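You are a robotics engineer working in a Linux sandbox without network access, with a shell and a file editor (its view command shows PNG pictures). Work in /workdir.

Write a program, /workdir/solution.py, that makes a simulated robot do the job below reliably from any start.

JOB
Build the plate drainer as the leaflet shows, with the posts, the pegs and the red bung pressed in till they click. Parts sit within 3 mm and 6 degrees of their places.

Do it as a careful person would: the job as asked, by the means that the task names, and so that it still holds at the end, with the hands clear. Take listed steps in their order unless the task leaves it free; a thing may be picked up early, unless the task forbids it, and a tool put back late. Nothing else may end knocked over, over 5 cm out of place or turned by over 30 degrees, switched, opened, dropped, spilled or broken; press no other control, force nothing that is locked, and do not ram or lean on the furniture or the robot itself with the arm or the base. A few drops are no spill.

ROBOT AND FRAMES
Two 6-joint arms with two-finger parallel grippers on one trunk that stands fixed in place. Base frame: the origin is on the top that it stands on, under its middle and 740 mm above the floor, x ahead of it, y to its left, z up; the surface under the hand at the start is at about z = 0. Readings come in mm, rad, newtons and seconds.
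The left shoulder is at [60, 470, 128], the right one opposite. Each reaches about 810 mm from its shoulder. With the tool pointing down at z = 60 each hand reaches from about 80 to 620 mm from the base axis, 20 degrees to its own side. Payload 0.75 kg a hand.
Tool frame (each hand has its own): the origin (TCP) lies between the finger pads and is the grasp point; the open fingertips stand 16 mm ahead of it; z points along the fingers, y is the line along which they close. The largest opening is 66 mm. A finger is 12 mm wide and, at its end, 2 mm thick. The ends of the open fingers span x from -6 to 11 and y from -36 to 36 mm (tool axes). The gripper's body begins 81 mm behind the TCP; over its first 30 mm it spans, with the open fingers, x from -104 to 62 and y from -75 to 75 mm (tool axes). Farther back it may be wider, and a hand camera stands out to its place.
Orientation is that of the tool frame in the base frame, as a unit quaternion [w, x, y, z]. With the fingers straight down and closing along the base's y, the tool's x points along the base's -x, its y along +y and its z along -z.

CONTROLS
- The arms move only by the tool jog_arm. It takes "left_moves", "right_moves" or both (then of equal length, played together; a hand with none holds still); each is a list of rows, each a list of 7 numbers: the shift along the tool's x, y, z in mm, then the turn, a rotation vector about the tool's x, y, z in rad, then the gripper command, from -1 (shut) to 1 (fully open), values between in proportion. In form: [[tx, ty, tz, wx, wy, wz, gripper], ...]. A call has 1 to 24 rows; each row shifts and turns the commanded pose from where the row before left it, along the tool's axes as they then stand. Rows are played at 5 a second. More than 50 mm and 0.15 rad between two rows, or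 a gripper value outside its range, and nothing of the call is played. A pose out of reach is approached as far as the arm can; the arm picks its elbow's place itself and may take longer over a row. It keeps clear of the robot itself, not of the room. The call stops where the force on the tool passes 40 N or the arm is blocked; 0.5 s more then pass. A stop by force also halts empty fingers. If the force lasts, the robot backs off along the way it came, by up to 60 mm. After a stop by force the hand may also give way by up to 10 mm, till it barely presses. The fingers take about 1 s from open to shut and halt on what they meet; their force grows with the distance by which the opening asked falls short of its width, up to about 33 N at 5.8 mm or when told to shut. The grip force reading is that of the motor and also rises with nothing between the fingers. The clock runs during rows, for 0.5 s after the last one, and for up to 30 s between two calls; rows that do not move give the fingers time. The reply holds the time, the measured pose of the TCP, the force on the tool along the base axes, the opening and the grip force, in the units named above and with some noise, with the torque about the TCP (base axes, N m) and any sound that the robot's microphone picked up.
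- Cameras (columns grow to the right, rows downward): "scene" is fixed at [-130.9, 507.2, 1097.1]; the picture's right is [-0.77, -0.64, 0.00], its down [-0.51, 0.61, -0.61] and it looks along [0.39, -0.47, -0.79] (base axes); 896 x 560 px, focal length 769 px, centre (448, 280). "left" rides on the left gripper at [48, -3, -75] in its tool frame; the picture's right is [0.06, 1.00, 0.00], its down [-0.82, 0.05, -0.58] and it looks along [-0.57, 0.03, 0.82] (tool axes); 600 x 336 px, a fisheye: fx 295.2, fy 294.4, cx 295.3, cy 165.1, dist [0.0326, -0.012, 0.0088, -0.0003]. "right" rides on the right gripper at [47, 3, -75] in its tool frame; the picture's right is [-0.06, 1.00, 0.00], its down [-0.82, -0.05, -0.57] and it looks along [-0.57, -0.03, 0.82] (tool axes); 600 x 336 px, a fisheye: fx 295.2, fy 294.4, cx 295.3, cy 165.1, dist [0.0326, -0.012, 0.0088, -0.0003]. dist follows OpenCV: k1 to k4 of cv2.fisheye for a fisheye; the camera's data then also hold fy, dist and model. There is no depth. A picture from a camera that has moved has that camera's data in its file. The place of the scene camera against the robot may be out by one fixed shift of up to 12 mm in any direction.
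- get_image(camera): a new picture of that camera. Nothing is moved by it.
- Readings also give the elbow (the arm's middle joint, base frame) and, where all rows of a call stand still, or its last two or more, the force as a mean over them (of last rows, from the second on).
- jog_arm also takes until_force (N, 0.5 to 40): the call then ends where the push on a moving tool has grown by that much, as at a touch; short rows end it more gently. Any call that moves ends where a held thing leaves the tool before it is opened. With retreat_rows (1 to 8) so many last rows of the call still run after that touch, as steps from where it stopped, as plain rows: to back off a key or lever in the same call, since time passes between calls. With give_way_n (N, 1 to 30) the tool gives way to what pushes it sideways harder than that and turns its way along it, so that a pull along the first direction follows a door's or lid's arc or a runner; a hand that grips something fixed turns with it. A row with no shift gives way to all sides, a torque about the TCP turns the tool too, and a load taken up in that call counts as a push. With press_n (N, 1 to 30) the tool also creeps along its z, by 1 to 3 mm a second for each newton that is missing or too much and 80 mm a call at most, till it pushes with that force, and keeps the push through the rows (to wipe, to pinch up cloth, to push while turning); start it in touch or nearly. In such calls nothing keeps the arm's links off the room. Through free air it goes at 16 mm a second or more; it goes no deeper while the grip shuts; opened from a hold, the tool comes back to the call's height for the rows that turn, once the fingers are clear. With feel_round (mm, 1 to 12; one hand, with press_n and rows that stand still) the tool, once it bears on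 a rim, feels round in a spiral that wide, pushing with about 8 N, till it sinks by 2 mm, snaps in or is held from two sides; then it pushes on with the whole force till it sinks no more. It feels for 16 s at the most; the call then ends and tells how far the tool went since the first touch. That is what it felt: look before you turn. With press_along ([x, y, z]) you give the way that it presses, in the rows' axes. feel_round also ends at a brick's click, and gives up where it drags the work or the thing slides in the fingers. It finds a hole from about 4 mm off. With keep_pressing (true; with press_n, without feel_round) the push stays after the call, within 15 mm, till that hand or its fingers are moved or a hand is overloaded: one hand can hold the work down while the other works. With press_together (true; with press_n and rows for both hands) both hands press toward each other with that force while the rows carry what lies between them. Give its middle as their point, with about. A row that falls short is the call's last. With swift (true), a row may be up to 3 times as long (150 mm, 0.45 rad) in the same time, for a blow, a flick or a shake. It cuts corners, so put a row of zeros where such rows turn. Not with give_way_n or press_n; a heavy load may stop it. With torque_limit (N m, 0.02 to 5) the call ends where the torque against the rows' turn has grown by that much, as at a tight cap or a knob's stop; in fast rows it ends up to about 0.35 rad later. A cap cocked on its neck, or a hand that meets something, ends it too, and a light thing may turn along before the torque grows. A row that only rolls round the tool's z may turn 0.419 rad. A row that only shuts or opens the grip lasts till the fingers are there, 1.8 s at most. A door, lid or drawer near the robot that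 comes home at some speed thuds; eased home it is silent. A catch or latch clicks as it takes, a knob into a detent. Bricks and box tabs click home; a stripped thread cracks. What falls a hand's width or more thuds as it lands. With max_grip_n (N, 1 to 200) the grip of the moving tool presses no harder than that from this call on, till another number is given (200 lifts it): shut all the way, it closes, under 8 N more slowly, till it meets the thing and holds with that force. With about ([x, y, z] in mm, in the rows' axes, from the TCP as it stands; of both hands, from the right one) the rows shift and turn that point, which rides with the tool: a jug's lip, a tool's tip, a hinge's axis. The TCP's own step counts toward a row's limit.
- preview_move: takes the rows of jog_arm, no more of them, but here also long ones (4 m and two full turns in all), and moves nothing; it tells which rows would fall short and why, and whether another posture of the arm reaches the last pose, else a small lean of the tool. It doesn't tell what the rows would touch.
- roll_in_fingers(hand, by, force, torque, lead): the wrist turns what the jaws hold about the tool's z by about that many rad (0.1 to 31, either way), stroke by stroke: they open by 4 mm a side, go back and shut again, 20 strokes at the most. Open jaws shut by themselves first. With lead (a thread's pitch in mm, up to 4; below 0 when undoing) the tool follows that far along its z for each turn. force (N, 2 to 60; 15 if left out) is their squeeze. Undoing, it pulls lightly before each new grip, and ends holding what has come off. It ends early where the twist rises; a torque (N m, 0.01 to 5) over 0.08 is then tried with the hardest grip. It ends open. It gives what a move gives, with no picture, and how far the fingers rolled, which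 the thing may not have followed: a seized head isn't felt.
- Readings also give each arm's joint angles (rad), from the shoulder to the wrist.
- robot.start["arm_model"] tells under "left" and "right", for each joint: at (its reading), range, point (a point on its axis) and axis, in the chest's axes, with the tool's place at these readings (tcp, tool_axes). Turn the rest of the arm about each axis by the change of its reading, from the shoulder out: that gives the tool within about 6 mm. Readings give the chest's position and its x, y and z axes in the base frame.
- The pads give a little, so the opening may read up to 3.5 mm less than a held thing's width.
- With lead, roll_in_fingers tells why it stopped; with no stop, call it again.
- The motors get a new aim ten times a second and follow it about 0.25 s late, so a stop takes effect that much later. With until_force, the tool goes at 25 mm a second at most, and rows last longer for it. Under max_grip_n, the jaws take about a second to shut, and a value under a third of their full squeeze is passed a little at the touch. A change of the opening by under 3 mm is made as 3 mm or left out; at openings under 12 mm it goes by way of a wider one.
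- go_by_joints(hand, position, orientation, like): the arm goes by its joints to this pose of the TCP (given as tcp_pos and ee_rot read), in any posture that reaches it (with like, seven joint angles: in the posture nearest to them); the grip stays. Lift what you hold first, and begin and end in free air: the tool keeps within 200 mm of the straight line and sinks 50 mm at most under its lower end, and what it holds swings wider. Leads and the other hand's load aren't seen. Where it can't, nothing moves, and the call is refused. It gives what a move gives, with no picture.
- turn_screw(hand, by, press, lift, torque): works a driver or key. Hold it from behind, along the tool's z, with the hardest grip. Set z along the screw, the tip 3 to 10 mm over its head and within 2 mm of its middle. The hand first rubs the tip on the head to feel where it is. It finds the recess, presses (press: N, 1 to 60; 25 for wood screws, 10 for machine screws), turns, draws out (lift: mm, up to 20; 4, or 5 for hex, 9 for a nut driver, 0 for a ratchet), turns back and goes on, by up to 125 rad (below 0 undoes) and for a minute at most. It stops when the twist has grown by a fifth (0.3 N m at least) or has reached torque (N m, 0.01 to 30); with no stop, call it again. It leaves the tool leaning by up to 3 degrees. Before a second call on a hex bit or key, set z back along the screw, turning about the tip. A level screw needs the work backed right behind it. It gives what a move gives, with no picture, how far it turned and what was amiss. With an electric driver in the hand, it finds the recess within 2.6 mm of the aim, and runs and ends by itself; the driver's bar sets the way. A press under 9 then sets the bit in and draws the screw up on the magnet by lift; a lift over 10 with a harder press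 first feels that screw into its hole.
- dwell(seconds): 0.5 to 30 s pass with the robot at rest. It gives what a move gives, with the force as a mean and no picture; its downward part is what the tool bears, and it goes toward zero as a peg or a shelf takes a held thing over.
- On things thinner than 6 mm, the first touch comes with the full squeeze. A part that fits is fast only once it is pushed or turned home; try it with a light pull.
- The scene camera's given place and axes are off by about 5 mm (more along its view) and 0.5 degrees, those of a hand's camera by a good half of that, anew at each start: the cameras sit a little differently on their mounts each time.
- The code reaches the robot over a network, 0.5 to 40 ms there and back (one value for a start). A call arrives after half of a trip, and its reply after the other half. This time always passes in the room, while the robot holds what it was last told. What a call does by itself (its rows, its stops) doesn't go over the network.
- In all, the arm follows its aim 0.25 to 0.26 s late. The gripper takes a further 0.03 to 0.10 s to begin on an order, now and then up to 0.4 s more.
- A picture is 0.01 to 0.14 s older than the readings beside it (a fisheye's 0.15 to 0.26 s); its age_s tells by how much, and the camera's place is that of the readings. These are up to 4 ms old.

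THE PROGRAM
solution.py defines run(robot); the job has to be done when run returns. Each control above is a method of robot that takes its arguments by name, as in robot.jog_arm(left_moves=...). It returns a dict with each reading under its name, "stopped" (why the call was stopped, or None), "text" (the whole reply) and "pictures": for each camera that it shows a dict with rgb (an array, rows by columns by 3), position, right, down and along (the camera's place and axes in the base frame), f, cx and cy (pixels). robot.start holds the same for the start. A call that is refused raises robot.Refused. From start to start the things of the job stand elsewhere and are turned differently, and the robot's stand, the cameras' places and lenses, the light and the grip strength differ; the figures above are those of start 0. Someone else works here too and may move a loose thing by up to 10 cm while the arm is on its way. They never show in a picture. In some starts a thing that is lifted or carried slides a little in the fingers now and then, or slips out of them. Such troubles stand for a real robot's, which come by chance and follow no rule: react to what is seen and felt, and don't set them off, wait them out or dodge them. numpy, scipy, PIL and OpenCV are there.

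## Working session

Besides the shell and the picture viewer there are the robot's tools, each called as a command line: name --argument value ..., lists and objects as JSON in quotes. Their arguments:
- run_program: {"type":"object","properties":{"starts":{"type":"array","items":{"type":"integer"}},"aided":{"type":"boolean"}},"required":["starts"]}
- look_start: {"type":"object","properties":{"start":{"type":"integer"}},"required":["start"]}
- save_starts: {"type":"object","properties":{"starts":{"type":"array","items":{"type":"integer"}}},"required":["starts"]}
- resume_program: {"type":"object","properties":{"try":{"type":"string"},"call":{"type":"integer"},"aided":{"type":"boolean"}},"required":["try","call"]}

Start 0 reads:
clock: 0.0
left_tcp_pos: [341.3, 87.4, 212.0]
left_ee_rot: [-0.005, 0.003, 1.0, 0.007]
left_contact_force: [1.8, -0.8, 1.5]
left_ft_torque: [0.05, -0.02, 0.01]
left_finger_gap: 66.0
left_grasp_force: 0.1
left_joint angles: [0.937, 0.435, 0.0, 1.012, 0.002, 1.712, 0.932]
left_elbow: [167.1, 325.0, 375.0]
right_tcp_pos: [296.2, -191.9, 299.8]
right_ee_rot: [-0.005, -0.003, 1.0, -0.003]
right_contact_force: [-0.7, -0.2, 0.1]
right_ft_torque: [0.05, 0.03, -0.02]
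right_finger_gap: 66.0
right_grasp_force: 0.1
right_joint angles: [0.864, 0.059, 0.0, 1.258, 0.003, 1.838, 0.86]
right_elbow: [110.1, -411.0, 424.1]
chest position: [0.0, -0.1, 128.0]
chest axes: [[1.0, 0.0004, 0.0], [-0.0004, 1.0, 0.0], [0.0, 0.0, 1.0]]
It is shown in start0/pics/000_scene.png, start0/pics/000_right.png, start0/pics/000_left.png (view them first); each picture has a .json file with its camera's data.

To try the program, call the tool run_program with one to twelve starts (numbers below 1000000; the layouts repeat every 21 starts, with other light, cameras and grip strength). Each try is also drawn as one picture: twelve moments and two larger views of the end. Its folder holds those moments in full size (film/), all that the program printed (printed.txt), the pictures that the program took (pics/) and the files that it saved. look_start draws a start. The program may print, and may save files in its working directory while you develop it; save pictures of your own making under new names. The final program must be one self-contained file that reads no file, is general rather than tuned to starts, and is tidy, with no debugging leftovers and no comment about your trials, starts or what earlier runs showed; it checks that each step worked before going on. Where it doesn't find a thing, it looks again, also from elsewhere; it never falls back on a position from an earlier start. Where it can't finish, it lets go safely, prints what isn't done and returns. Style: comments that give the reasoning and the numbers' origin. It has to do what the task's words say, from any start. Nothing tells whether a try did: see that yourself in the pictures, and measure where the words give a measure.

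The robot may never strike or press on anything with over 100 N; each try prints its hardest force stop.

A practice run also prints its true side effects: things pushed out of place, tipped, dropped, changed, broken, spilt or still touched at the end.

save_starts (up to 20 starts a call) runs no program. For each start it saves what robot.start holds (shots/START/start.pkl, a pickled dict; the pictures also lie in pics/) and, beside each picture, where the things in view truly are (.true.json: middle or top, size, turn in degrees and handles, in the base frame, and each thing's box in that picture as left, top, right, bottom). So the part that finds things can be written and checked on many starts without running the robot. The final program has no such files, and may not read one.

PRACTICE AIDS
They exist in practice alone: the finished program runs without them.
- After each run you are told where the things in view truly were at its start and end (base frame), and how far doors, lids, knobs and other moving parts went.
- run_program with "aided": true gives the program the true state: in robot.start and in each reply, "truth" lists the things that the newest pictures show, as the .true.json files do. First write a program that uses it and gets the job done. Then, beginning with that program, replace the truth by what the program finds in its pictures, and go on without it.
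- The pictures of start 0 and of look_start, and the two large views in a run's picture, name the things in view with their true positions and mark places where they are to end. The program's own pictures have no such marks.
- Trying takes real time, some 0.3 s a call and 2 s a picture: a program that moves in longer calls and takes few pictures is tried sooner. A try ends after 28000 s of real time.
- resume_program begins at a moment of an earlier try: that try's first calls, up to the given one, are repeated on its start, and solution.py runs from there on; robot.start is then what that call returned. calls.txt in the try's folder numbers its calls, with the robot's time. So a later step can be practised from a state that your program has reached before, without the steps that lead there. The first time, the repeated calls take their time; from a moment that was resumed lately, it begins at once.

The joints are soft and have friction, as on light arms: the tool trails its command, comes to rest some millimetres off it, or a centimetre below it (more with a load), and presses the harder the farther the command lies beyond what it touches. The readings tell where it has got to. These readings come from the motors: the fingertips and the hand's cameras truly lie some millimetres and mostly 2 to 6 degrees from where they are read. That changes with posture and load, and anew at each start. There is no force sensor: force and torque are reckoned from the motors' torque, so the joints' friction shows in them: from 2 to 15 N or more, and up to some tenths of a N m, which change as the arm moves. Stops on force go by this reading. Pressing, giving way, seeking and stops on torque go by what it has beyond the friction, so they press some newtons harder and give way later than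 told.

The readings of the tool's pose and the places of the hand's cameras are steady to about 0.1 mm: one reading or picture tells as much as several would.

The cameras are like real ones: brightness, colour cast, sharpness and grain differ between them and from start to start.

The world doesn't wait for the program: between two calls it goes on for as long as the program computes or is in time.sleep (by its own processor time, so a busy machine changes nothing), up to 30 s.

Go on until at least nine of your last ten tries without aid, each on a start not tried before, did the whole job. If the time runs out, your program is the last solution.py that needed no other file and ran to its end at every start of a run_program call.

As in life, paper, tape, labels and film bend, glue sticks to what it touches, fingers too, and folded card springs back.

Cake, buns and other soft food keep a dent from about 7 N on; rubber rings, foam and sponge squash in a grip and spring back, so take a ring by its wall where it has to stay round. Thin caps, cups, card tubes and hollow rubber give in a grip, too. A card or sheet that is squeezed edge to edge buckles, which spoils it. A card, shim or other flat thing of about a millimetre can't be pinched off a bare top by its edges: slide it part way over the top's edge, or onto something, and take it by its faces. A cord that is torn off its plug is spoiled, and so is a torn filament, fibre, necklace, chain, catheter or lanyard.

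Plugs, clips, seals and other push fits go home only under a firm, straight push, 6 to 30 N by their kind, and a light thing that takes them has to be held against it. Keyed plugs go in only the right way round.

```bash
cd /workdir; ls -laR . | head -50; cat start0/pics/*.json; nproc; free -g; python3 --version
```

```text
.:
total 16
drwxr-xr-x  4 agent agent 4096 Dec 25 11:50 .
drwxr-xr-x 22 root  root  4096 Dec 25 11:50 ..
drwxr-xr-x  2 agent agent 4096 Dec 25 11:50 pics
drwxr-xr-x  3 agent agent 4096 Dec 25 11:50 start0

./pics:
total 8
drwxr-xr-x 2 agent agent 4096 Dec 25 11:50 .
drwxr-xr-x 4 agent agent 4096 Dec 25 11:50 ..

./start0:
total 12
drwxr-xr-x 3 agent agent 4096 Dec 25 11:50 .
drwxr-xr-x 4 agent agent 4096 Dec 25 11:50 ..
drwxr-xr-x 2 agent agent 4096 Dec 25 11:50 pics

./start0/pics:
total 1420
drwxr-xr-x 2 agent agent   4096 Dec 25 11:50 .
drwxr-xr-x 3 agent agent   4096 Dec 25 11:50 ..
-rw-r--r-- 1 agent agent    269 Jan  1  1970 000_left.json
-rw-r--r-- 1 agent agent 306999 Jan  1  1970 000_left.png
-rw-r--r-- 1 agent agent    274 Jan  1  1970 000_right.json
-rw-r--r-- 1 agent agent 342429 Jan  1  1970 000_right.png
-rw-r--r-- 1 agent agent    197 Jan  1  1970 000_scene.json
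-rw-r--r-- 1 agent agent 778651 Jan  1  1970 000_scene.png
{"position": [293.9, 83.5, 287.2], "right": [-0.0553, 0.9984, 0.0133], "down": [0.8234, 0.038, 0.5662], "along": [0.5648, 0.0422, -0.8241], "f": 295.2, "cx": 295.3, "cy": 165.1, "fy": 294.4, "dist": [0.0326, -0.012, 0.0088, -0.0003], "model": "fisheye", "age_s": 0.156}{"position": [249.3, -189.3, 376.0], "right": [0.0539, 0.9985, -0.0088], "down": [0.8237, -0.0396, 0.5657], "along": [0.5645, -0.0378, -0.8245], "f": 295.2, "cx": 295.3, "cy": 165.1, "fy": 294.4, "dist": [0.0326, -0.012, 0.0088, -0.0003], "model": "fisheye", "age_s": 0.204}{"position": [-130.9, 507.2, 1097.1], "right": [-0.7655, -0.6434, 0.0], "down": [-0.511, 0.6079, -0.6078], "along": [0.3911, -0.4653, -0.7941], "f": 769.3, "cx": 448.0, "cy": 280.0, "age_s": 0.102}2
               total        used        free      shared  buff/cache   available
Mem:               3           0           3           0           0           3
Swap:              0           0           0
Python 3.13.15
```

View /workdir/start0/pics/000_scene.png

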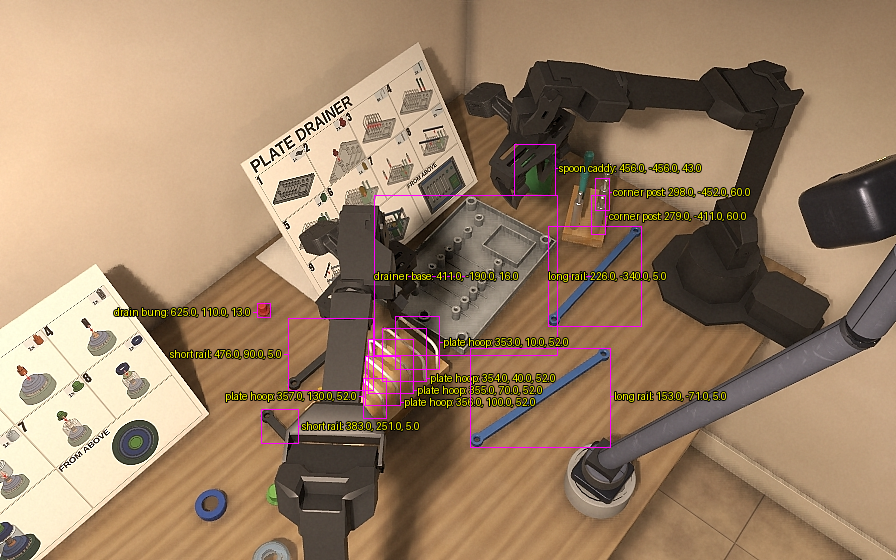

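View /workdir/start0/pics/000_left.png

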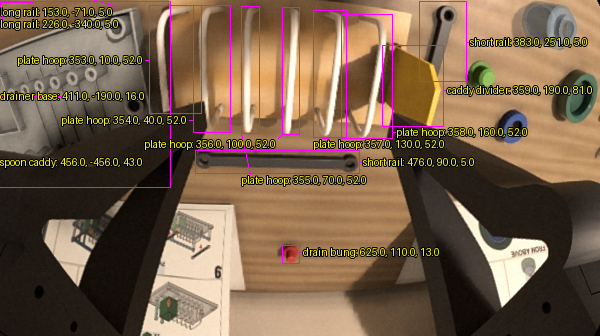

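View /workdir/start0/pics/000_right.png

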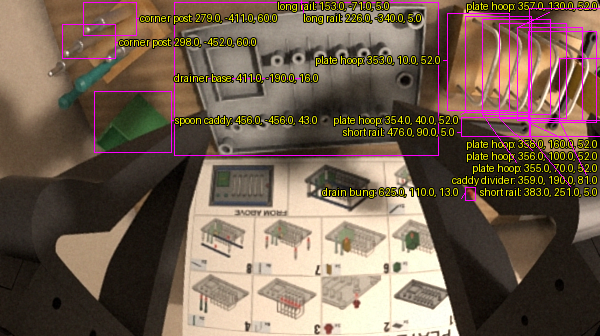

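save_starts --starts '[0,1,2,3,4,5,6,7,8,9,10,11,12,13,14,15,16,17,18,19]'

```text
shots/0: start.pkl, pics/000_scene.true.json, pics/000_right.true.json, pics/000_left.true.json
shots/1: start.pkl, pics/000_scene.true.json, pics/000_right.true.json, pics/000_left.true.json
shots/2: start.pkl, pics/000_scene.true.json, pics/000_right.true.json, pics/000_left.true.json
shots/3: start.pkl, pics/000_scene.true.json, pics/000_right.true.json, pics/000_left.true.json
shots/4: start.pkl, pics/000_scene.true.json, pics/000_right.true.json, pics/000_left.true.json
shots/5: start.pkl, pics/000_scene.true.json, pics/000_right.true.json, pics/000_left.true.json
shots/6: start.pkl, pics/000_scene.true.json, pics/000_right.true.json, pics/000_left.true.json
shots/7: start.pkl, pics/000_scene.true.json, pics/000_right.true.json, pics/000_left.true.json
shots/8: start.pkl, pics/000_scene.true.json, pics/000_right.true.json, pics/000_left.true.json
shots/9: start.pkl, pics/000_scene.true.json, pics/000_right.true.json, pics/000_left.true.json
shots/10: start.pkl, pics/000_scene.true.json, pics/000_right.true.json, pics/000_left.true.json
shots/11: start.pkl, pics/000_scene.true.json, pics/000_right.true.json, pics/000_left.true.json
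shots/12: start.pkl, pics/000_scene.true.json, pics/000_right.true.json, pics/000_left.true.json
shots/13: start.pkl, pics/000_scene.true.json, pics/000_right.true.json, pics/000_left.true.json
shots/14: start.pkl, pics/000_scene.true.json, pics/000_right.true.json, pics/000_left.true.json
shots/15: start.pkl, pics/000_scene.true.json, pics/000_right.true.json, pics/000_left.true.json
shots/16: start.pkl, pics/000_scene.true.json, pics/000_right.true.json, pics/000_left.true.json
shots/17: start.pkl, pics/000_scene.true.json, pics/000_right.true.json, pics/000_left.true.json
shots/18: start.pkl, pics/000_scene.true.json, pics/000_right.true.json, pics/000_left.true.json
shots/19: start.pkl, pics/000_scene.true.json, pics/000_right.true.json, pics/000_left.true.json
```

look_start --start 1

```text
clock: 0.0
left_tcp_pos: [346.7, 62.9, 211.2]
left_ee_rot: [-0.005, 0.003, 1.0, 0.008]
left_contact_force: [0.2, 0.2, -1.3]
left_ft_torque: [-0.04, -0.04, 0.0]
left_finger_gap: 66.1
left_grasp_force: 0.0
left_joint angles: [0.958, 0.548, 0.0, 0.827, 0.0, 1.785, 0.951]
left_elbow: [178.9, 300.8, 352.9]
right_tcp_pos: [415.9, -354.2, 245.1]
right_ee_rot: [-0.007, 0.0, 1.0, -0.003]
right_contact_force: [-1.2, 0.5, 0.3]
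right_ft_torque: [0.0, -0.03, 0.0]
right_finger_gap: 66.1
right_grasp_force: 0.1
right_joint angles: [0.316, 0.063, 0.0, 1.438, -0.002, 1.658, 0.314]
right_elbow: [134.0, -446.2, 424.3]
chest position: [-0.1, -0.2, 128.1]
chest axes: [[1.0, 0.0, 0.0], [0.0, 1.0, 0.0], [0.0, 0.0, 1.0]]
pictures: runs/002_start1/pics/000_scene.png, runs/002_start1/pics/000_right.png, runs/002_start1/pics/000_left.png
```

```bash
cd /workdir; ls -R shots/0 runs; cat shots/0/pics/000_scene.true.json; echo; python3 -c "
import pickle,pprint
d=pickle.load(open('shots/0/start.pkl','rb'))
for k,v in d.items():
    if k=='pictures':
        for c,p in v.items(): print(c,{a:(b if a!='rgb' else b.shape) for a,b in p.items()})
    else: print(k); pprint.pprint(v,width=200)
"; pip list 2>/dev/null
```

```text
runs:
002_start1

runs/002_start1:
pics

runs/002_start1/pics:
000_left.json
000_left.png
000_right.json
000_right.png
000_scene.json
000_scene.png

shots/0:
pics
start.pkl

shots/0/pics:
000_left.json
000_left.png
000_left.true.json
000_right.json
000_right.png
000_right.true.json
000_scene.json
000_scene.png
000_scene.true.json
{"time_s": 0.0, "things": [{"name": "drainer base", "centre": [411.0, -190.0, 16.0], "size": [300.0, 200.0, 32.0], "yaw": -86.0, "tilt": 0, "foot_top_z": [0.0, 32.0], "box": [374, 195, 557, 355]}, {"name": "plate hoop", "centre": [358.0, 160.0, 52.0], "size": [5.0, 96.0, 95.0], "yaw": -92.0, "tilt": 0, "foot_top_z": [4.0, 99.0]}, {"name": "plate hoop", "centre": [357.0, 130.0, 52.0], "size": [5.0, 96.0, 95.0], "yaw": -92.0, "tilt": 0, "foot_top_z": [4.0, 99.0], "box": [363, 378, 386, 418]}, {"name": "plate hoop", "centre": [356.0, 100.0, 52.0], "size": [5.0, 96.0, 95.0], "yaw": -92.0, "tilt": 0, "foot_top_z": [4.0, 99.0], "box": [365, 356, 400, 405]}, {"name": "plate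 hoop", "centre": [355.0, 70.0, 52.0], "size": [5.0, 96.0, 95.0], "yaw": -92.0, "tilt": 0, "foot_top_z": [4.0, 99.0], "box": [368, 339, 413, 393]}, {"name": "plate hoop", "centre": [354.0, 40.0, 52.0], "size": [5.0, 96.0, 95.0], "yaw": -92.0, "tilt": 0, "foot_top_z": [4.0, 99.0], "box": [382, 328, 426, 381]}, {"name": "plate hoop", "centre": [353.0, 10.0, 52.0], "size": [5.0, 96.0, 95.0], "yaw": -92.0, "tilt": 0, "foot_top_z": [4.0, 99.0], "box": [395, 316, 439, 369]}, {"name": "spoon caddy", "centre": [456.0, -456.0, 43.0], "size": [58.0, 72.0, 85.0], "yaw": -56.0, "tilt": 0, "foot_top_z": [0.0, 85.0], "box": [514, 144, 555, 195]}, {"name": "caddy divider", "centre": [359.0, 190.0, 81.0], "size": [51.0, 4.0, 98.0], "yaw": -2.0, "tilt": 0, "foot_top_z": [32.0, 130.0]}, {"name": "long rail", "centre": [153.0, -71.0, 5.0], "size": [288.0, 20.0, 10.0], "yaw": 76.0, "tilt": 0, "foot_top_z": [0.0, 10.0], "box": [470, 348, 610, 447]}, {"name": "short rail", "centre": [383.0, 251.0, 5.0], "size": [188.0, 20.0, 10.0], "yaw": -6.0, "tilt": 0, "foot_top_z": [0.0, 10.0], "box": [261, 409, 298, 443]}, {"name": "long rail", "centre": [226.0, -340.0, 5.0], "size": [288.0, 20.0, 10.0], "yaw": -90.0, "tilt": 0, "foot_top_z": [0.0, 10.0], "box": [548, 226, 641, 326]}, {"name": "short rail", "centre": [476.0, 90.0, 5.0], "size": [188.0, 20.0, 10.0], "yaw": -91.0, "tilt": 0, "foot_top_z": [0.0, 10.0], "box": [288, 318, 373, 390]}, {"name": "drain bung", "centre": [625.0, 110.0, 13.0], "size": [22.0, 22.0, 25.0], "yaw": -159.0, "tilt": 0, "foot_top_z": [0.0, 25.0], "box": [257, 303, 270, 317]}, {"name": "corner post", "centre": [279.0, -411.0, 60.0], "size": [16.0, 16.0, 110.0], "yaw": -65.0, "tilt": 0, "foot_top_z": [5.0, 115.0], "box": [591, 195, 605, 234]}, {"name": "corner post", "centre":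 [298.0, -452.0, 60.0], "size": [16.0, 16.0, 110.0], "yaw": -65.0, "tilt": 0, "foot_top_z": [5.0, 115.0], "box": [595, 178, 609, 210]}]}
stopped
None
text
('clock: 0.0\n'
 'left_tcp_pos: [341.3, 87.4, 212.0]\n'
 'left_ee_rot: [-0.005, 0.003, 1.0, 0.007]\n'
 'left_contact_force: [1.8, -0.8, 1.5]\n'
 'left_ft_torque: [0.05, -0.02, 0.01]\n'
 'left_finger_gap: 66.0\n'
 'left_grasp_force: 0.1\n'
 'left_joint angles: [0.937, 0.435, 0.0, 1.012, 0.002, 1.712, 0.932]\n'
 'left_elbow: [167.1, 325.0, 375.0]\n'
 'right_tcp_pos: [296.2, -191.9, 299.8]\n'
 'right_ee_rot: [-0.005, -0.003, 1.0, -0.003]\n'
 'right_contact_force: [-0.7, -0.2, 0.1]\n'
 'right_ft_torque: [0.05, 0.03, -0.02]\n'
 'right_finger_gap: 66.0\n'
 'right_grasp_force: 0.1\n'
 'right_joint angles: [0.864, 0.059, 0.0, 1.258, 0.003, 1.838, 0.86]\n'
 'right_elbow: [110.1, -411.0, 424.1]\n'
 'chest position: [0.0, -0.1, 128.0]\n'
 'chest axes: [[1.0, 0.0004, 0.0], [-0.0004, 1.0, 0.0], [0.0, 0.0, 1.0]]')
clock
0.0
left_tcp_pos
[341.3, 87.4, 212.0]
left_ee_rot
[-0.005, 0.003, 1.0, 0.007]
left_contact_force
[1.8, -0.8, 1.5]
left_ft_torque
[0.05, -0.02, 0.01]
left_finger_gap
66.0
left_grasp_force
0.1
left_joint angles
[0.937, 0.435, 0.0, 1.012, 0.002, 1.712, 0.932]
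left_elbow
[167.1, 325.0, 375.0]
right_tcp_pos
[296.2, -191.9, 299.8]
right_ee_rot
[-0.005, -0.003, 1.0, -0.003]
right_contact_force
[-0.7, -0.2, 0.1]
right_ft_torque
[0.05, 0.03, -0.02]
right_finger_gap
66.0
right_grasp_force
0.1
right_joint angles
[0.864, 0.059, 0.0, 1.258, 0.003, 1.838, 0.86]
right_elbow
[110.1, -411.0, 424.1]
chest position
[0.0, -0.1, 128.0]
chest axes
[[1.0, 0.0004, 0.0], [-0.0004, 1.0, 0.0], [0.0, 0.0, 1.0]]
scene {'position': array([-130.9,  507.2, 1097.1]), 'right': array([-0.7655, -0.6434,  0.    ]), 'down': array([-0.511 ,  0.6079, -0.6078]), 'along': array([ 0.3911, -0.4653, -0.7941]), 'f': 769.3, 'cx': 448.0, 'cy': 280.0, 'age_s': 0.102, 'rgb': (560, 896, 3)}
right {'position': array([ 249.3, -189.3,  376. ]), 'right': array([ 0.0539,  0.9985, -0.0088]), 'down': array([ 0.8237, -0.0396,  0.5657]), 'along': array([ 0.5645, -0.0378, -0.8245]), 'f': 295.2, 'cx': 295.3, 'cy': 165.1, 'fy': 294.4, 'dist': array([ 0.0326, -0.012 ,  0.0088, -0.0003]), 'model': 'fisheye', 'age_s': 0.204, 'rgb': (336, 600, 3)}
left {'position': array([293.9,  83.5, 287.2]), 'right': array([-0.0553,  0.9984,  0.0133]), 'down': array([0.8234, 0.038 , 0.5662]), 'along': array([ 0.5648,  0.0422, -0.8241]), 'f': 295.2, 'cx': 295.3, 'cy': 165.1, 'fy': 294.4, 'dist': array([ 0.0326, -0.012 ,  0.0088, -0.0003]), 'model': 'fisheye', 'age_s': 0.156, 'rgb': (336, 600, 3)}
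arm_model
{'left': {'at': [0.93707, 0.43529, 0.0, 1.01212, 0.00105, 1.71147, 0.93113],
          'axis': [[0.0, 0.0, -1.0], [0.8058, 0.5921, 0.0], [0.0, 0.0, 0.0], [0.8058, 0.5921, 0.0], [-0.5876, 0.7997, -0.123], [0.8059, 0.592, -0.001], [0.011, -0.0134, 0.9999]],
          'point': [[60.0, 470.0, -48.0], [60.0, 470.0, 0.0], [60.0, 470.0, 0.0], [166.9, 324.5, 246.9], [284.4, 164.6, 271.5], [343.2, 84.6, 283.8], [342.0, 86.0, 179.1]],
          'range': [[-3.05433, 3.05433], [-1.81514, 1.22173], [0.0, 0.0], [0.03491, 3.10669], [-3.05433, 3.05433], [-1.8326, 2.19911], [-3.05433, 3.05433]],
          'slides': [False, False, False, False, False, False, False],
          'tcp': [341.0, 87.3, 84.1],
          'tool_axes': [[-0.9999, 0.0052, 0.0103], [0.0053, 0.9999, 0.0133], [-0.0102, 0.0134, -0.9999]]},
 'right': {'at': [0.86464, 0.05847, 0.0, 1.25803, 0.00419, 1.83818, 0.85975],
           'axis': [[0.0, 0.0, 1.0], [-0.7608, 0.6489, 0.0], [0.0, 0.0, 0.0], [-0.7608, 0.6489, 0.0], [0.6281, 0.7364, 0.2516], [-0.7615, 0.6481, 0.004], [-0.0115, -0.0074, -0.9999]],
           'point': [[60.0, -470.0, -48.0], [60.0, -470.0, 0.0], [60.0, -470.0, 0.0], [110.0, -411.4, 296.0], [235.6, -264.1, 346.3], [298.4, -190.5, 371.5], [297.2, -191.3, 266.8]],
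           'range': [[-3.05433, 3.05433], [-1.81514, 1.22173], [0.0, 0.0], [0.03491, 3.10669], [-3.05433, 3.05433], [-1.8326, 2.19911], [-3.05433, 3.05433]],
           'slides': [False, False, False, False, False, False, False],
           'tcp': [296.2, -192.0, 171.8],
           'tool_axes': [[-0.9999, -0.0051, 0.0108], [-0.0052, 1.0, -0.0073], [-0.0107, -0.0074, -0.9999]]}}
```

View /workdir/runs/002_start1/pics/000_scene.png

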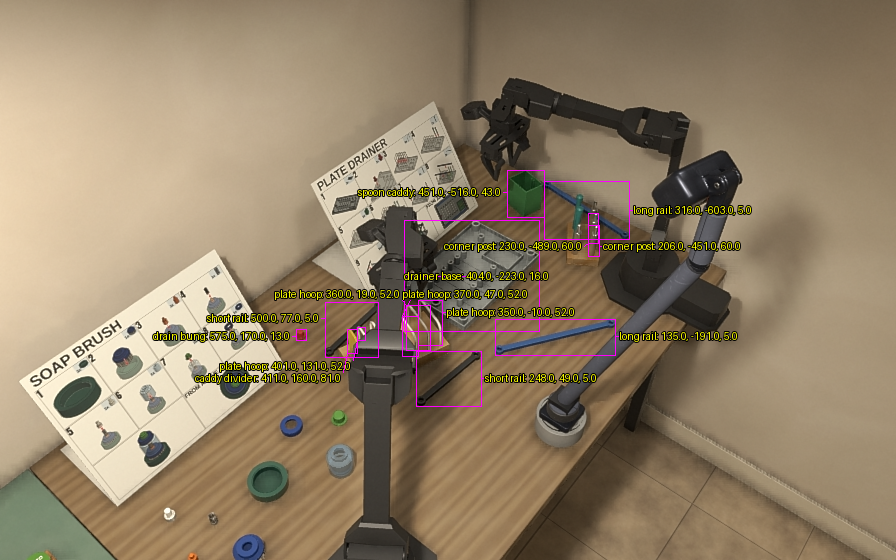

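```bash
cd /workdir; python3 -c "
import json,glob
for s in range(20):
    th={}
    for c in ['scene','left','right']:
        for t in json.load(open(f'shots/{s}/pics/000_{c}.true.json'))['things']:
            th[(t['name'],tuple(t['centre']))]=t
    print('start',s)
    for k in sorted(th):
        t=th[k]
        print('   ',t['name'],t['centre'],t['size'],t['yaw'],t['foot_top_z'], {a:b for a,b in t.items() if a not in('name','centre','size','yaw','foot_top_z','box','tilt')})
" | head -90; python3 -c "
import numpy,scipy,cv2,PIL;print(numpy.__version__,scipy.__version__,cv2.__version__)
import matplotlib"; which gcc g++ cc
```

```text
start 0
    caddy divider [359.0, 190.0, 81.0] [51.0, 4.0, 98.0] -2.0 [32.0, 130.0] {}
    corner post [279.0, -411.0, 60.0] [16.0, 16.0, 110.0] -65.0 [5.0, 115.0] {}
    corner post [298.0, -452.0, 60.0] [16.0, 16.0, 110.0] -65.0 [5.0, 115.0] {}
    drain bung [625.0, 110.0, 13.0] [22.0, 22.0, 25.0] -159.0 [0.0, 25.0] {}
    drainer base [411.0, -190.0, 16.0] [300.0, 200.0, 32.0] -86.0 [0.0, 32.0] {}
    long rail [153.0, -71.0, 5.0] [288.0, 20.0, 10.0] 76.0 [0.0, 10.0] {}
    long rail [226.0, -340.0, 5.0] [288.0, 20.0, 10.0] -90.0 [0.0, 10.0] {}
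    plate hoop [353.0, 10.0, 52.0] [5.0, 96.0, 95.0] -92.0 [4.0, 99.0] {}
    plate hoop [354.0, 40.0, 52.0] [5.0, 96.0, 95.0] -92.0 [4.0, 99.0] {}
    plate hoop [355.0, 70.0, 52.0] [5.0, 96.0, 95.0] -92.0 [4.0, 99.0] {}
    plate hoop [356.0, 100.0, 52.0] [5.0, 96.0, 95.0] -92.0 [4.0, 99.0] {}
    plate hoop [357.0, 130.0, 52.0] [5.0, 96.0, 95.0] -92.0 [4.0, 99.0] {}
    plate hoop [358.0, 160.0, 52.0] [5.0, 96.0, 95.0] -92.0 [4.0, 99.0] {}
    short rail [383.0, 251.0, 5.0] [188.0, 20.0, 10.0] -6.0 [0.0, 10.0] {}
    short rail [476.0, 90.0, 5.0] [188.0, 20.0, 10.0] -91.0 [0.0, 10.0] {}
    spoon caddy [456.0, -456.0, 43.0] [58.0, 72.0, 85.0] -56.0 [0.0, 85.0] {}
start 1
    caddy divider [411.0, 160.0, 81.0] [51.0, 4.0, 98.0] -20.0 [32.0, 130.0] {}
    corner post [206.0, -451.0, 60.0] [16.0, 16.0, 110.0] -57.0 [5.0, 115.0] {}
    corner post [230.0, -489.0, 60.0] [16.0, 16.0, 110.0] -57.0 [5.0, 115.0] {}
    drain bung [575.0, 170.0, 13.0] [22.0, 22.0, 25.0] -70.0 [0.0, 25.0] {}
    drainer base [404.0, -223.0, 16.0] [300.0, 200.0, 32.0] -90.0 [0.0, 32.0] {}
    long rail [135.0, -191.0, 5.0] [288.0, 20.0, 10.0] 56.0 [0.0, 10.0] {}
    long rail [316.0, -603.0, 5.0] [288.0, 20.0, 10.0] -9.0 [0.0, 10.0] {}
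    plate hoop [350.0, -10.0, 52.0] [5.0, 96.0, 95.0] -110.0 [4.0, 99.0] {}
    plate hoop [360.0, 19.0, 52.0] [5.0, 96.0, 95.0] -110.0 [4.0, 99.0] {}
    plate hoop [370.0, 47.0, 52.0] [5.0, 96.0, 95.0] -110.0 [4.0, 99.0] {}
    plate hoop [381.0, 75.0, 52.0] [5.0, 96.0, 95.0] -110.0 [4.0, 99.0] {}
    plate hoop [391.0, 103.0, 52.0] [5.0, 96.0, 95.0] -110.0 [4.0, 99.0] {}
    plate hoop [401.0, 131.0, 52.0] [5.0, 96.0, 95.0] -110.0 [4.0, 99.0] {}
    short rail [248.0, 49.0, 5.0] [188.0, 20.0, 10.0] -95.0 [0.0, 10.0] {}
    short rail [500.0, 77.0, 5.0] [188.0, 20.0, 10.0] -88.0 [0.0, 10.0] {}
    spoon caddy [451.0, -516.0, 43.0] [58.0, 72.0, 85.0] -106.0 [0.0, 85.0] {}
start 2
    caddy divider [339.0, 216.0, 81.0] [51.0, 4.0, 98.0] 6.0 [32.0, 130.0] {}
    corner post [256.0, -469.0, 60.0] [16.0, 16.0, 110.0] -95.0 [5.0, 115.0] {}
    corner post [260.0, -424.0, 60.0] [16.0, 16.0, 110.0] -95.0 [5.0, 115.0] {}
    drain bung [117.0, -61.0, 13.0] [22.0, 22.0, 25.0] -78.0 [0.0, 25.0] {}
    drainer base [410.0, -184.0, 16.0] [300.0, 200.0, 32.0] -90.0 [0.0, 32.0] {}
    long rail [208.0, -228.0, 5.0] [288.0, 20.0, 10.0] 79.0 [0.0, 10.0] {}
    long rail [228.0, 126.0, 5.0] [288.0, 20.0, 10.0] 98.0 [0.0, 10.0] {}
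    plate hoop [342.0, 186.0, 52.0] [5.0, 96.0, 95.0] -84.0 [4.0, 99.0] {}
    plate hoop [345.0, 156.0, 52.0] [5.0, 96.0, 95.0] -84.0 [4.0, 99.0] {}
    plate hoop [348.0, 126.0, 52.0] [5.0, 96.0, 95.0] -84.0 [4.0, 99.0] {}
    plate hoop [351.0, 96.0, 52.0] [5.0, 96.0, 95.0] -84.0 [4.0, 99.0] {}
    plate hoop [354.0, 66.0, 52.0] [5.0, 96.0, 95.0] -84.0 [4.0, 99.0] {}
    plate hoop [357.0, 36.0, 52.0] [5.0, 96.0, 95.0] -84.0 [4.0, 99.0] {}
    short rail [440.0, 156.0, 5.0] [188.0, 20.0, 10.0] -89.0 [0.0, 10.0] {}
    short rail [495.0, 173.0, 5.0] [188.0, 20.0, 10.0] -85.0 [0.0, 10.0] {}
    spoon caddy [457.0, -514.0, 43.0] [58.0, 72.0, 85.0] 180.0 [0.0, 85.0] {}
start 3
    caddy divider [348.0, 222.0, 81.0] [51.0, 4.0, 98.0] -7.0 [32.0, 130.0] {}
    corner post [319.0, -439.0, 60.0] [16.0, 16.0, 110.0] -110.0 [5.0, 115.0] {}
    corner post [334.0, -396.0, 60.0] [16.0, 16.0, 110.0] -110.0 [5.0, 115.0] {}
    drain bung [166.0, 5.0, 13.0] [22.0, 22.0, 25.0] -39.0 [0.0, 25.0] {}
    drainer base [397.0, -180.0, 16.0] [300.0, 200.0, 32.0] -81.0 [0.0, 32.0] {}
    long rail [107.0, -179.0, 5.0] [288.0, 20.0, 10.0] 73.0 [0.0, 10.0] {}
    long rail [230.0, -6.0, 5.0] [288.0, 20.0, 10.0] -95.0 [0.0, 10.0] {}
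    plate hoop [326.0, 43.0, 52.0] [5.0, 96.0, 95.0] -97.0 [4.0, 99.0] {}
    plate hoop [329.0, 73.0, 52.0] [5.0, 96.0, 95.0] -97.0 [4.0, 99.0] {}
    plate hoop [333.0, 103.0, 52.0] [5.0, 96.0, 95.0] -97.0 [4.0, 99.0] {}
    plate hoop [337.0, 133.0, 52.0] [5.0, 96.0, 95.0] -97.0 [4.0, 99.0] {}
    plate hoop [340.0, 162.0, 52.0] [5.0, 96.0, 95.0] -97.0 [4.0, 99.0] {}
    plate hoop [344.0, 192.0, 52.0] [5.0, 96.0, 95.0] -97.0 [4.0, 99.0] {}
    short rail [127.0, 226.0, 5.0] [188.0, 20.0, 10.0] -143.0 [0.0, 10.0] {}
    short rail [588.0, 134.0, 5.0] [188.0, 20.0, 10.0] -175.0 [0.0, 10.0] {}
    spoon caddy [468.0, -448.0, 43.0] [58.0, 72.0, 85.0] -99.0 [0.0, 85.0] {}
start 4
    caddy divider [285.0, 216.0, 81.0] [51.0, 4.0, 98.0] 8.0 [32.0, 130.0] {}
    corner post [280.0, -403.0, 60.0] [16.0, 16.0, 110.0] -91.0 [5.0, 115.0] {}
    corner post [281.0, -358.0, 60.0] [16.0, 16.0, 110.0] -91.0 [5.0, 115.0] {}
    drain bung [162.0, 39.0, 13.0] [22.0, 22.0, 25.0] 54.0 [0.0, 25.0] {}
    drainer base [409.0, -158.0, 16.0] [300.0, 200.0, 32.0] -93.0 [0.0, 32.0] {}
    long rail [161.0, -245.0, 5.0] [288.0, 20.0, 10.0] -103.0 [0.0, 10.0] {}
    long rail [366.0, -535.0, 5.0] [288.0, 20.0, 10.0] -2.0 [0.0, 10.0] {}
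    plate hoop [289.0, 186.0, 52.0] [5.0, 96.0, 95.0] -82.0 [4.0, 99.0] {}
    plate hoop [293.0, 156.0, 52.0] [5.0, 96.0, 95.0] -82.0 [4.0, 99.0] {}
    plate hoop [297.0, 126.0, 52.0] [5.0, 96.0, 95.0] -82.0 [4.0, 99.0] {}
    plate hoop [301.0, 97.0, 52.0] [5.0, 96.0, 95.0] -82.0 [4.0, 99.0] {}
    plate hoop [305.0, 67.0, 52.0] [5.0, 96.0, 95.0] -82.0 [4.0, 99.0] {}
    plate hoop [309.0, 37.0, 52.0] [5.0, 96.0, 95.0] -82.0 [4.0, 99.0] {}
    short rail [446.0, 134.0, 5.0] [188.0, 20.0, 10.0] -91.0 [0.0, 10.0] {}
    short rail [631.0, 123.0, 5.0] [188.0, 20.0, 10.0] 28.0 [0.0, 10.0] {}
    spoon caddy [429.0, -413.0, 43.0] [58.0, 72.0, 85.0] -14.0 [0.0, 85.0] {}
start 5
    caddy divider [333.0, 248.0, 81.0] [51.0, 4.0, 98.0] -3.0 [32.0, 130.0] {}
    corner post [243.0, -453.0, 60.0] [16.0, 16.0, 110.0] -118.0 [5.0, 115.0] {}
    corner post [264.0, -413.0, 60.0] [16.0, 16.0, 110.0] -118.0 [5.0, 115.0] {}
    drain bung [103.0, -38.0, 13.0] [22.0, 22.0, 25.0] -173.0 [0.0, 25.0] {}
2.3.5 1.16.1 4.12.0Traceback (most recent call last):
  File "<string>", line 11, in <module>
    print('   ',t['name'],t['centre'],t['size'],t['yaw'],t['foot_top_z'], {a:b for a,b in t.items() if a not in('name','centre','size','yaw','foot_top_z','box','tilt')})
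    ~~~~~^^^^^^^^^^^^^^^^^^^^^^^^^^^^^^^^^^^^^^^^^^^^^^^^^^^^^^^^^^^^^^^^^^^^^^^^^^^^^^^^^^^^^^^^^^^^^^^^^^^^^^^^^^^^^^^^^^^^^^^^^^^^^^^^^^^^^^^^^^^^^^^^^^^^^^^^^^^^^^^^
BrokenPipeError: [Errno 32] Broken pipe
Traceback (most recent call last):
  File "<string>", line 3, in <module>
    import matplotlib
ModuleNotFoundError: No module named 'matplotlib'
which: no gcc in (/usr/local/sbin:/usr/local/bin:/usr/sbin:/usr/bin:/sbin:/bin)
which: no g++ in (/usr/local/sbin:/usr/local/bin:/usr/sbin:/usr/bin:/sbin:/bin)
which: no cc in (/usr/local/sbin:/usr/local/bin:/usr/sbin:/usr/bin:/sbin:/bin)
```

```bash
cd /workdir; mkdir -p v; python3 -c "
from PIL import Image
for k in range(0,20,4):
    im=Image.new('RGB',(896*2,560*2))
    for i in range(4):
        im.paste(Image.open(f'shots/{k+i}/pics/000_scene.png'),((i%2)*896,(i//2)*560))
    im.save(f'v/sc{k}.png')
"
```

```text
(no output)
```

View /workdir/v/sc0.png

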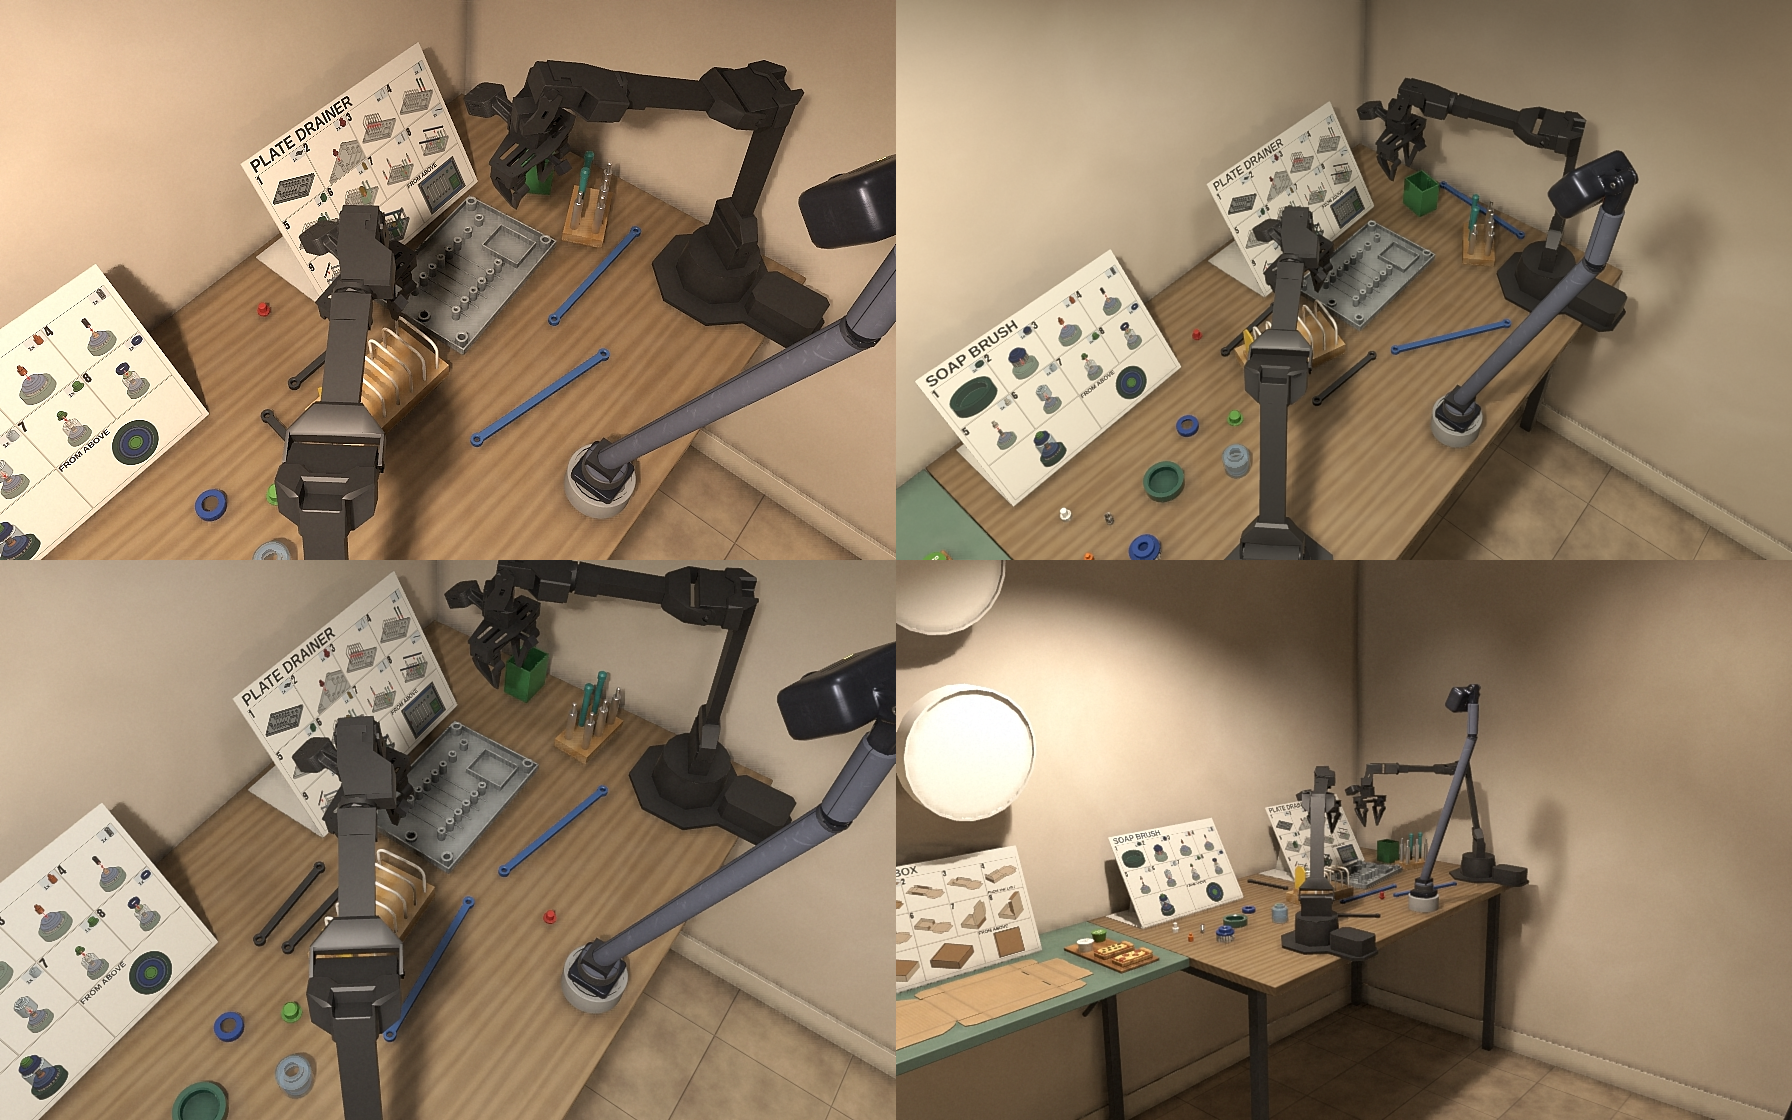

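```bash
cd /workdir; python3 -c "
from PIL import Image
im=Image.new('RGB',(448*4,280*4))
for i in range(16):
    im.paste(Image.open(f'shots/{4+i}/pics/000_scene.png').resize((448,280),Image.LANCZOS),((i%4)*448,(i//4)*280))
im.save(f'v/scall.png')
"
python3 -c "
import json,glob,pickle
import numpy as np
for s in range(20):
    th={}
    for c in ['scene','left','right']:
        for t in json.load(open(f'shots/{s}/pics/000_{c}.true.json'))['things']:
            th[(t['name'],tuple(t['centre']))]=t
    d=pickle.load(open(f'shots/{s}/start.pkl','rb'))
    o=f'{s}: '
    for k in sorted(th):
        t=th[k]
        if t['name']=='plate hoop': continue
        o+=f\"{t['name'].split()[-1][:4] if 'rail' not in t['name'] else t['name'][:1]+'R'}({t['centre'][0]:.0f},{t['centre'][1]:.0f},{t['yaw']:.0f}) \"
    print(o)
    print('     ',d['left_tcp_pos'],d['right_tcp_pos'],d['pictures']['scene']['position'],d['pictures']['scene']['f'],d['chest position'],d['arm_model']['left']['point'][1],d['arm_model']['right']['point'][1],d['pictures']['left']['f'],d['pictures']['left']['cx'],d['pictures']['left']['dist'])
"
```

```text
0: divi(359,190,-2) post(279,-411,-65) post(298,-452,-65) bung(625,110,-159) base(411,-190,-86) lR(153,-71,76) lR(226,-340,-90) sR(383,251,-6) sR(476,90,-91) cadd(456,-456,-56) 
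      [341.3, 87.4, 212.0] [296.2, -191.9, 299.8] [-130.9  507.2 1097.1] 769.3 [0.0, -0.1, 128.0] [60.0, 470.0, 0.0] [60.0, -470.0, 0.0] 295.2 295.3 [ 0.0326 -0.012   0.0088 -0.0003]
1: divi(411,160,-20) post(206,-451,-57) post(230,-489,-57) bung(575,170,-70) base(404,-223,-90) lR(135,-191,56) lR(316,-603,-9) sR(248,49,-95) sR(500,77,-88) cadd(451,-516,-106) 
      [346.7, 62.9, 211.2] [415.9, -354.2, 245.1] [-371.2  813.1 1321.4] 769.3 [-0.1, -0.2, 128.1] [60.0, 470.0, 0.0] [60.0, -470.0, 0.0] 295.2 295.3 [ 0.0326 -0.012   0.0088 -0.0003]
2: divi(339,216,6) post(256,-469,-95) post(260,-424,-95) bung(117,-61,-78) base(410,-184,-90) lR(208,-228,79) lR(228,126,98) sR(440,156,-89) sR(495,173,-85) cadd(457,-514,180) 
      [340.0, 92.1, 248.5] [387.3, -304.9, 238.2] [-110.7  568.7 1129.2] 769.3 [-0.2, 0.1, 128.0] [60.0, 470.0, 0.0] [60.0, -470.0, 0.0] 295.2 295.3 [ 0.0326 -0.012   0.0088 -0.0003]
3: divi(348,222,-7) post(319,-439,-110) post(334,-396,-110) bung(166,5,-39) base(397,-180,-81) lR(107,-179,73) lR(230,-6,-95) sR(127,226,-143) sR(588,134,-175) cadd(468,-448,-99) 
      [339.4, 93.9, 233.7] [370.6, -192.1, 213.3] [-1337.   2069.6   756.9] 769.3 [0.1, -0.3, 128.0] [60.0, 470.0, 0.0] [60.0, -470.0, 0.0] 295.2 295.3 [ 0.0326 -0.012   0.0088 -0.0003]
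4: divi(285,216,8) post(280,-403,-91) post(281,-358,-91) bung(162,39,54) base(409,-158,-93) lR(161,-245,-103) lR(366,-535,-2) sR(446,134,-91) sR(631,123,28) cadd(429,-413,-14) 
      [345.9, 68.8, 212.5] [313.9, -161.3, 252.6] [ 33.9 360.8 909.8] 610.5 [0.1, -0.1, 128.1] [60.0, 470.0, 0.0] [60.0, -470.0, 0.0] 295.2 295.3 [ 0.0326 -0.012   0.0088 -0.0003]
5: divi(333,248,-3) post(243,-453,-118) post(264,-413,-118) bung(103,-38,-173) base(372,-153,-94) lR(72,-224,-143) lR(226,-10,-90) sR(441,225,86) sR(525,147,-83) cadd(424,-416,-160) 
      [328.7, 127.1, 212.6] [296.2, -192.1, 263.8] [-37.9 436.9 876.3] 743.2 [-0.1, 0.2, 128.0] [60.0, 470.0, 0.0] [60.0, -470.0, 0.0] 295.2 295.3 [ 0.0326 -0.012   0.0088 -0.0003]
6: divi(332,201,24) post(212,-349,-91) post(213,-304,-91) bung(156,37,52) base(399,-177,-88) lR(130,-222,103) lR(233,-36,-87) sR(98,221,-19) sR(608,153,118) cadd(566,-482,74) 
      [344.3, 76.0, 212.1] [377.7, -239.9, 213.9] [-364.6  499.6  438. ] 631.7 [0.0, -0.1, 128.0] [60.0, 470.0, 0.0] [60.0, -470.0, 0.0] 295.2 295.3 [ 0.0326 -0.012   0.0088 -0.0003]
7: divi(323,221,-3) post(341,-459,-93) post(343,-414,-93) bung(235,-39,2) base(410,-186,-87) lR(121,-232,89) lR(160,106,88) sR(425,143,86) sR(501,153,-74) cadd(501,-505,-174) 
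      [340.2, 92.5, 212.4] [292.2, -198.6, 281.0] [ -47.9  522.3 1183.4] 769.3 [-0.1, -0.1, 128.0] [60.0, 470.0, 0.0] [60.0, -470.0, 0.0] 295.2 295.3 [ 0.0326 -0.012   0.0088 -0.0003]
8: divi(326,197,0) post(196,-426,-91) post(197,-381,-91) bung(252,269,165) base(385,-185,-83) lR(106,-190,118) lR(155,148,79) sR(482,164,-116) sR(610,167,106) cadd(511,-493,-101) 
      [342.2, 84.2, 248.0] [431.1, -322.1, 239.2] [-199.2  606.7  411.1] 648.1 [0.2, 0.2, 128.0] [60.0, 470.0, 0.0] [60.0, -470.0, 0.0] 295.2 295.3 [ 0.0326 -0.012   0.0088 -0.0003]
9: divi(332,215,-16) post(291,-433,-82) post(297,-478,-82) bung(235,333,-41) base(398,-172,-97) lR(146,-11,-81) lR(229,-231,-90) sR(427,168,-95) sR(600,150,67) cadd(550,-492,77) 
      [342.0, 86.4, 235.0] [356.0, -217.9, 213.7] [-146.5  422.1  802.7] 649.1 [0.1, -0.0, 127.9] [60.0, 470.0, 0.0] [60.0, -470.0, 0.0] 295.2 295.3 [ 0.0326 -0.012   0.0088 -0.0003]
10: divi(284,187,1) post(325,-430,-93) post(328,-385,-93) bung(573,237,173) base(378,-186,-92) lR(99,36,-82) lR(122,-261,-39) sR(514,-82,91) sR(556,183,-174) cadd(505,-480,-145) 
      [287.5, 19.0, 212.0] [390.3, -308.8, 253.8] [-664.4 1430.6 1298.3] 769.3 [-0.1, 0.0, 127.9] [60.0, 470.0, 0.0] [60.0, -470.0, 0.0] 295.2 295.3 [ 0.0326 -0.012   0.0088 -0.0003]
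11: divi(217,214,15) post(307,-433,-85) post(311,-478,-85) bung(369,52,-137) base(386,-181,-89) lR(122,-205,66) lR(247,-337,-89) sR(146,294,12) sR(455,180,75) cadd(504,-497,-41) 
      [349.2, 51.1, 212.0] [353.9, -220.6, 213.1] [  18.7 -305.7 1096.7] 717.7 [-0.1, -0.1, 128.0] [60.0, 470.0, 0.0] [60.0, -470.0, 0.0] 295.2 295.3 [ 0.0326 -0.012   0.0088 -0.0003]
12: divi(327,205,3) post(242,-445,-106) post(255,-402,-106) bung(227,145,-133) base(368,-169,-89) lR(87,-214,-105) lR(237,-53,-91) sR(433,108,-98) sR(504,17,86) cadd(388,-457,131) 
      [343.2, 78.3, 212.2] [314.1, -276.5, 334.8] [-150.6  396.5  692.7] 745.2 [-0.0, -0.1, 127.9] [60.0, 470.0, 0.0] [60.0, -470.0, 0.0] 295.2 295.3 [ 0.0326 -0.012   0.0088 -0.0003]
13: divi(313,229,0) post(285,-412,-99) post(292,-368,-99) bung(402,116,-135) base(398,-159,-83) lR(186,33,78) lR(205,-325,-96) sR(461,116,-92) sR(602,137,-12) cadd(475,-406,-172) 
      [328.1, 128.3, 212.8] [311.7, -164.6, 260.4] [ 93.5 420.5 872.6] 644.4 [0.0, -0.0, 127.9] [60.0, 470.0, 0.0] [60.0, -470.0, 0.0] 295.2 295.3 [ 0.0326 -0.012   0.0088 -0.0003]
14: divi(332,225,1) post(339,-463,-127) post(366,-428,-127) bung(147,142,5) base(419,-181,-92) lR(166,-92,-114) lR(181,-388,-89) sR(455,87,-90) sR(539,151,-112) cadd(509,-481,-71) 
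      [343.9, 75.4, 212.0] [356.4, -216.6, 213.4] [-214.7  365.9  681.2] 675.5 [-0.1, -0.0, 127.9] [60.0, 470.0, 0.0] [60.0, -470.0, 0.0] 295.2 295.3 [ 0.0326 -0.012   0.0088 -0.0003]
15: divi(257,239,8) post(372,-348,-87) post(374,-393,-87) bung(395,144,163) base(413,-154,-89) lR(112,180,-67) lR(191,-329,83) sR(492,145,91) sR(619,168,93) cadd(320,-539,-100) 
      [325.6, 135.3, 240.3] [308.5, -171.5, 277.1] [  75.8 -218.3 1131.4] 596.6 [0.1, -0.0, 128.0] [60.0, 470.0, 0.0] [60.0, -470.0, 0.0] 295.2 295.3 [ 0.0326 -0.012   0.0088 -0.0003]
16: divi(357,211,-2) post(303,-429,-89) post(304,-474,-89) bung(234,179,42) base(393,-195,-93) lR(121,-195,100) lR(199,-5,-84) sR(448,236,94) sR(629,145,39) cadd(531,-538,-114) 
      [340.9, 89.4, 212.1] [296.7, -191.3, 266.9] [-116.6  434.4  728.3] 717.4 [-0.1, -0.0, 127.8] [60.0, 470.0, 0.0] [60.0, -470.0, 0.0] 295.2 295.3 [ 0.0326 -0.012   0.0088 -0.0003]
17: divi(315,226,2) post(282,-365,-86) post(286,-410,-86) bung(167,114,-1) base(371,-162,-92) lR(113,-245,107) lR(217,-372,-97) sR(450,157,-87) sR(642,155,144) cadd(458,-428,-87) 
      [337.4, 100.5, 212.4] [312.5, -163.7, 249.9] [-174.7  583.9  403.4] 769.3 [0.2, 0.2, 128.1] [60.0, 470.0, 0.0] [60.0, -470.0, 0.0] 295.2 295.3 [ 0.0326 -0.012   0.0088 -0.0003]
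18: divi(318,141,0) post(207,-502,-53) post(234,-538,-53) bung(201,108,-51) base(387,-252,-89) lR(76,-253,124) lR(212,-164,-83) sR(436,66,-106) sR(531,92,111) cadd(393,-543,-15) 
      [288.5, 5.1, 211.5] [416.0, -372.0, 249.6] [-46.4 376.9 802.8] 702.3 [0.0, -0.1, 128.1] [60.0, 470.0, 0.0] [60.0, -470.0, 0.0] 295.2 295.3 [ 0.0326 -0.012   0.0088 -0.0003]
19: divi(321,234,-1) post(276,-382,-89) post(277,-427,-89) bung(450,94,-154) base(409,-186,-84) lR(143,-108,-89) lR(216,-303,-87) sR(537,148,-95) sR(614,184,-71) cadd(462,-416,120) 
      [340.5, 90.1, 212.0] [402.8, -273.9, 213.7] [ 87.6 377.4 894.1] 613.8 [0.1, -0.1, 128.0] [60.0, 470.0, 0.0] [60.0, -470.0, 0.0] 295.2 295.3 [ 0.0326 -0.012   0.0088 -0.0003]
```

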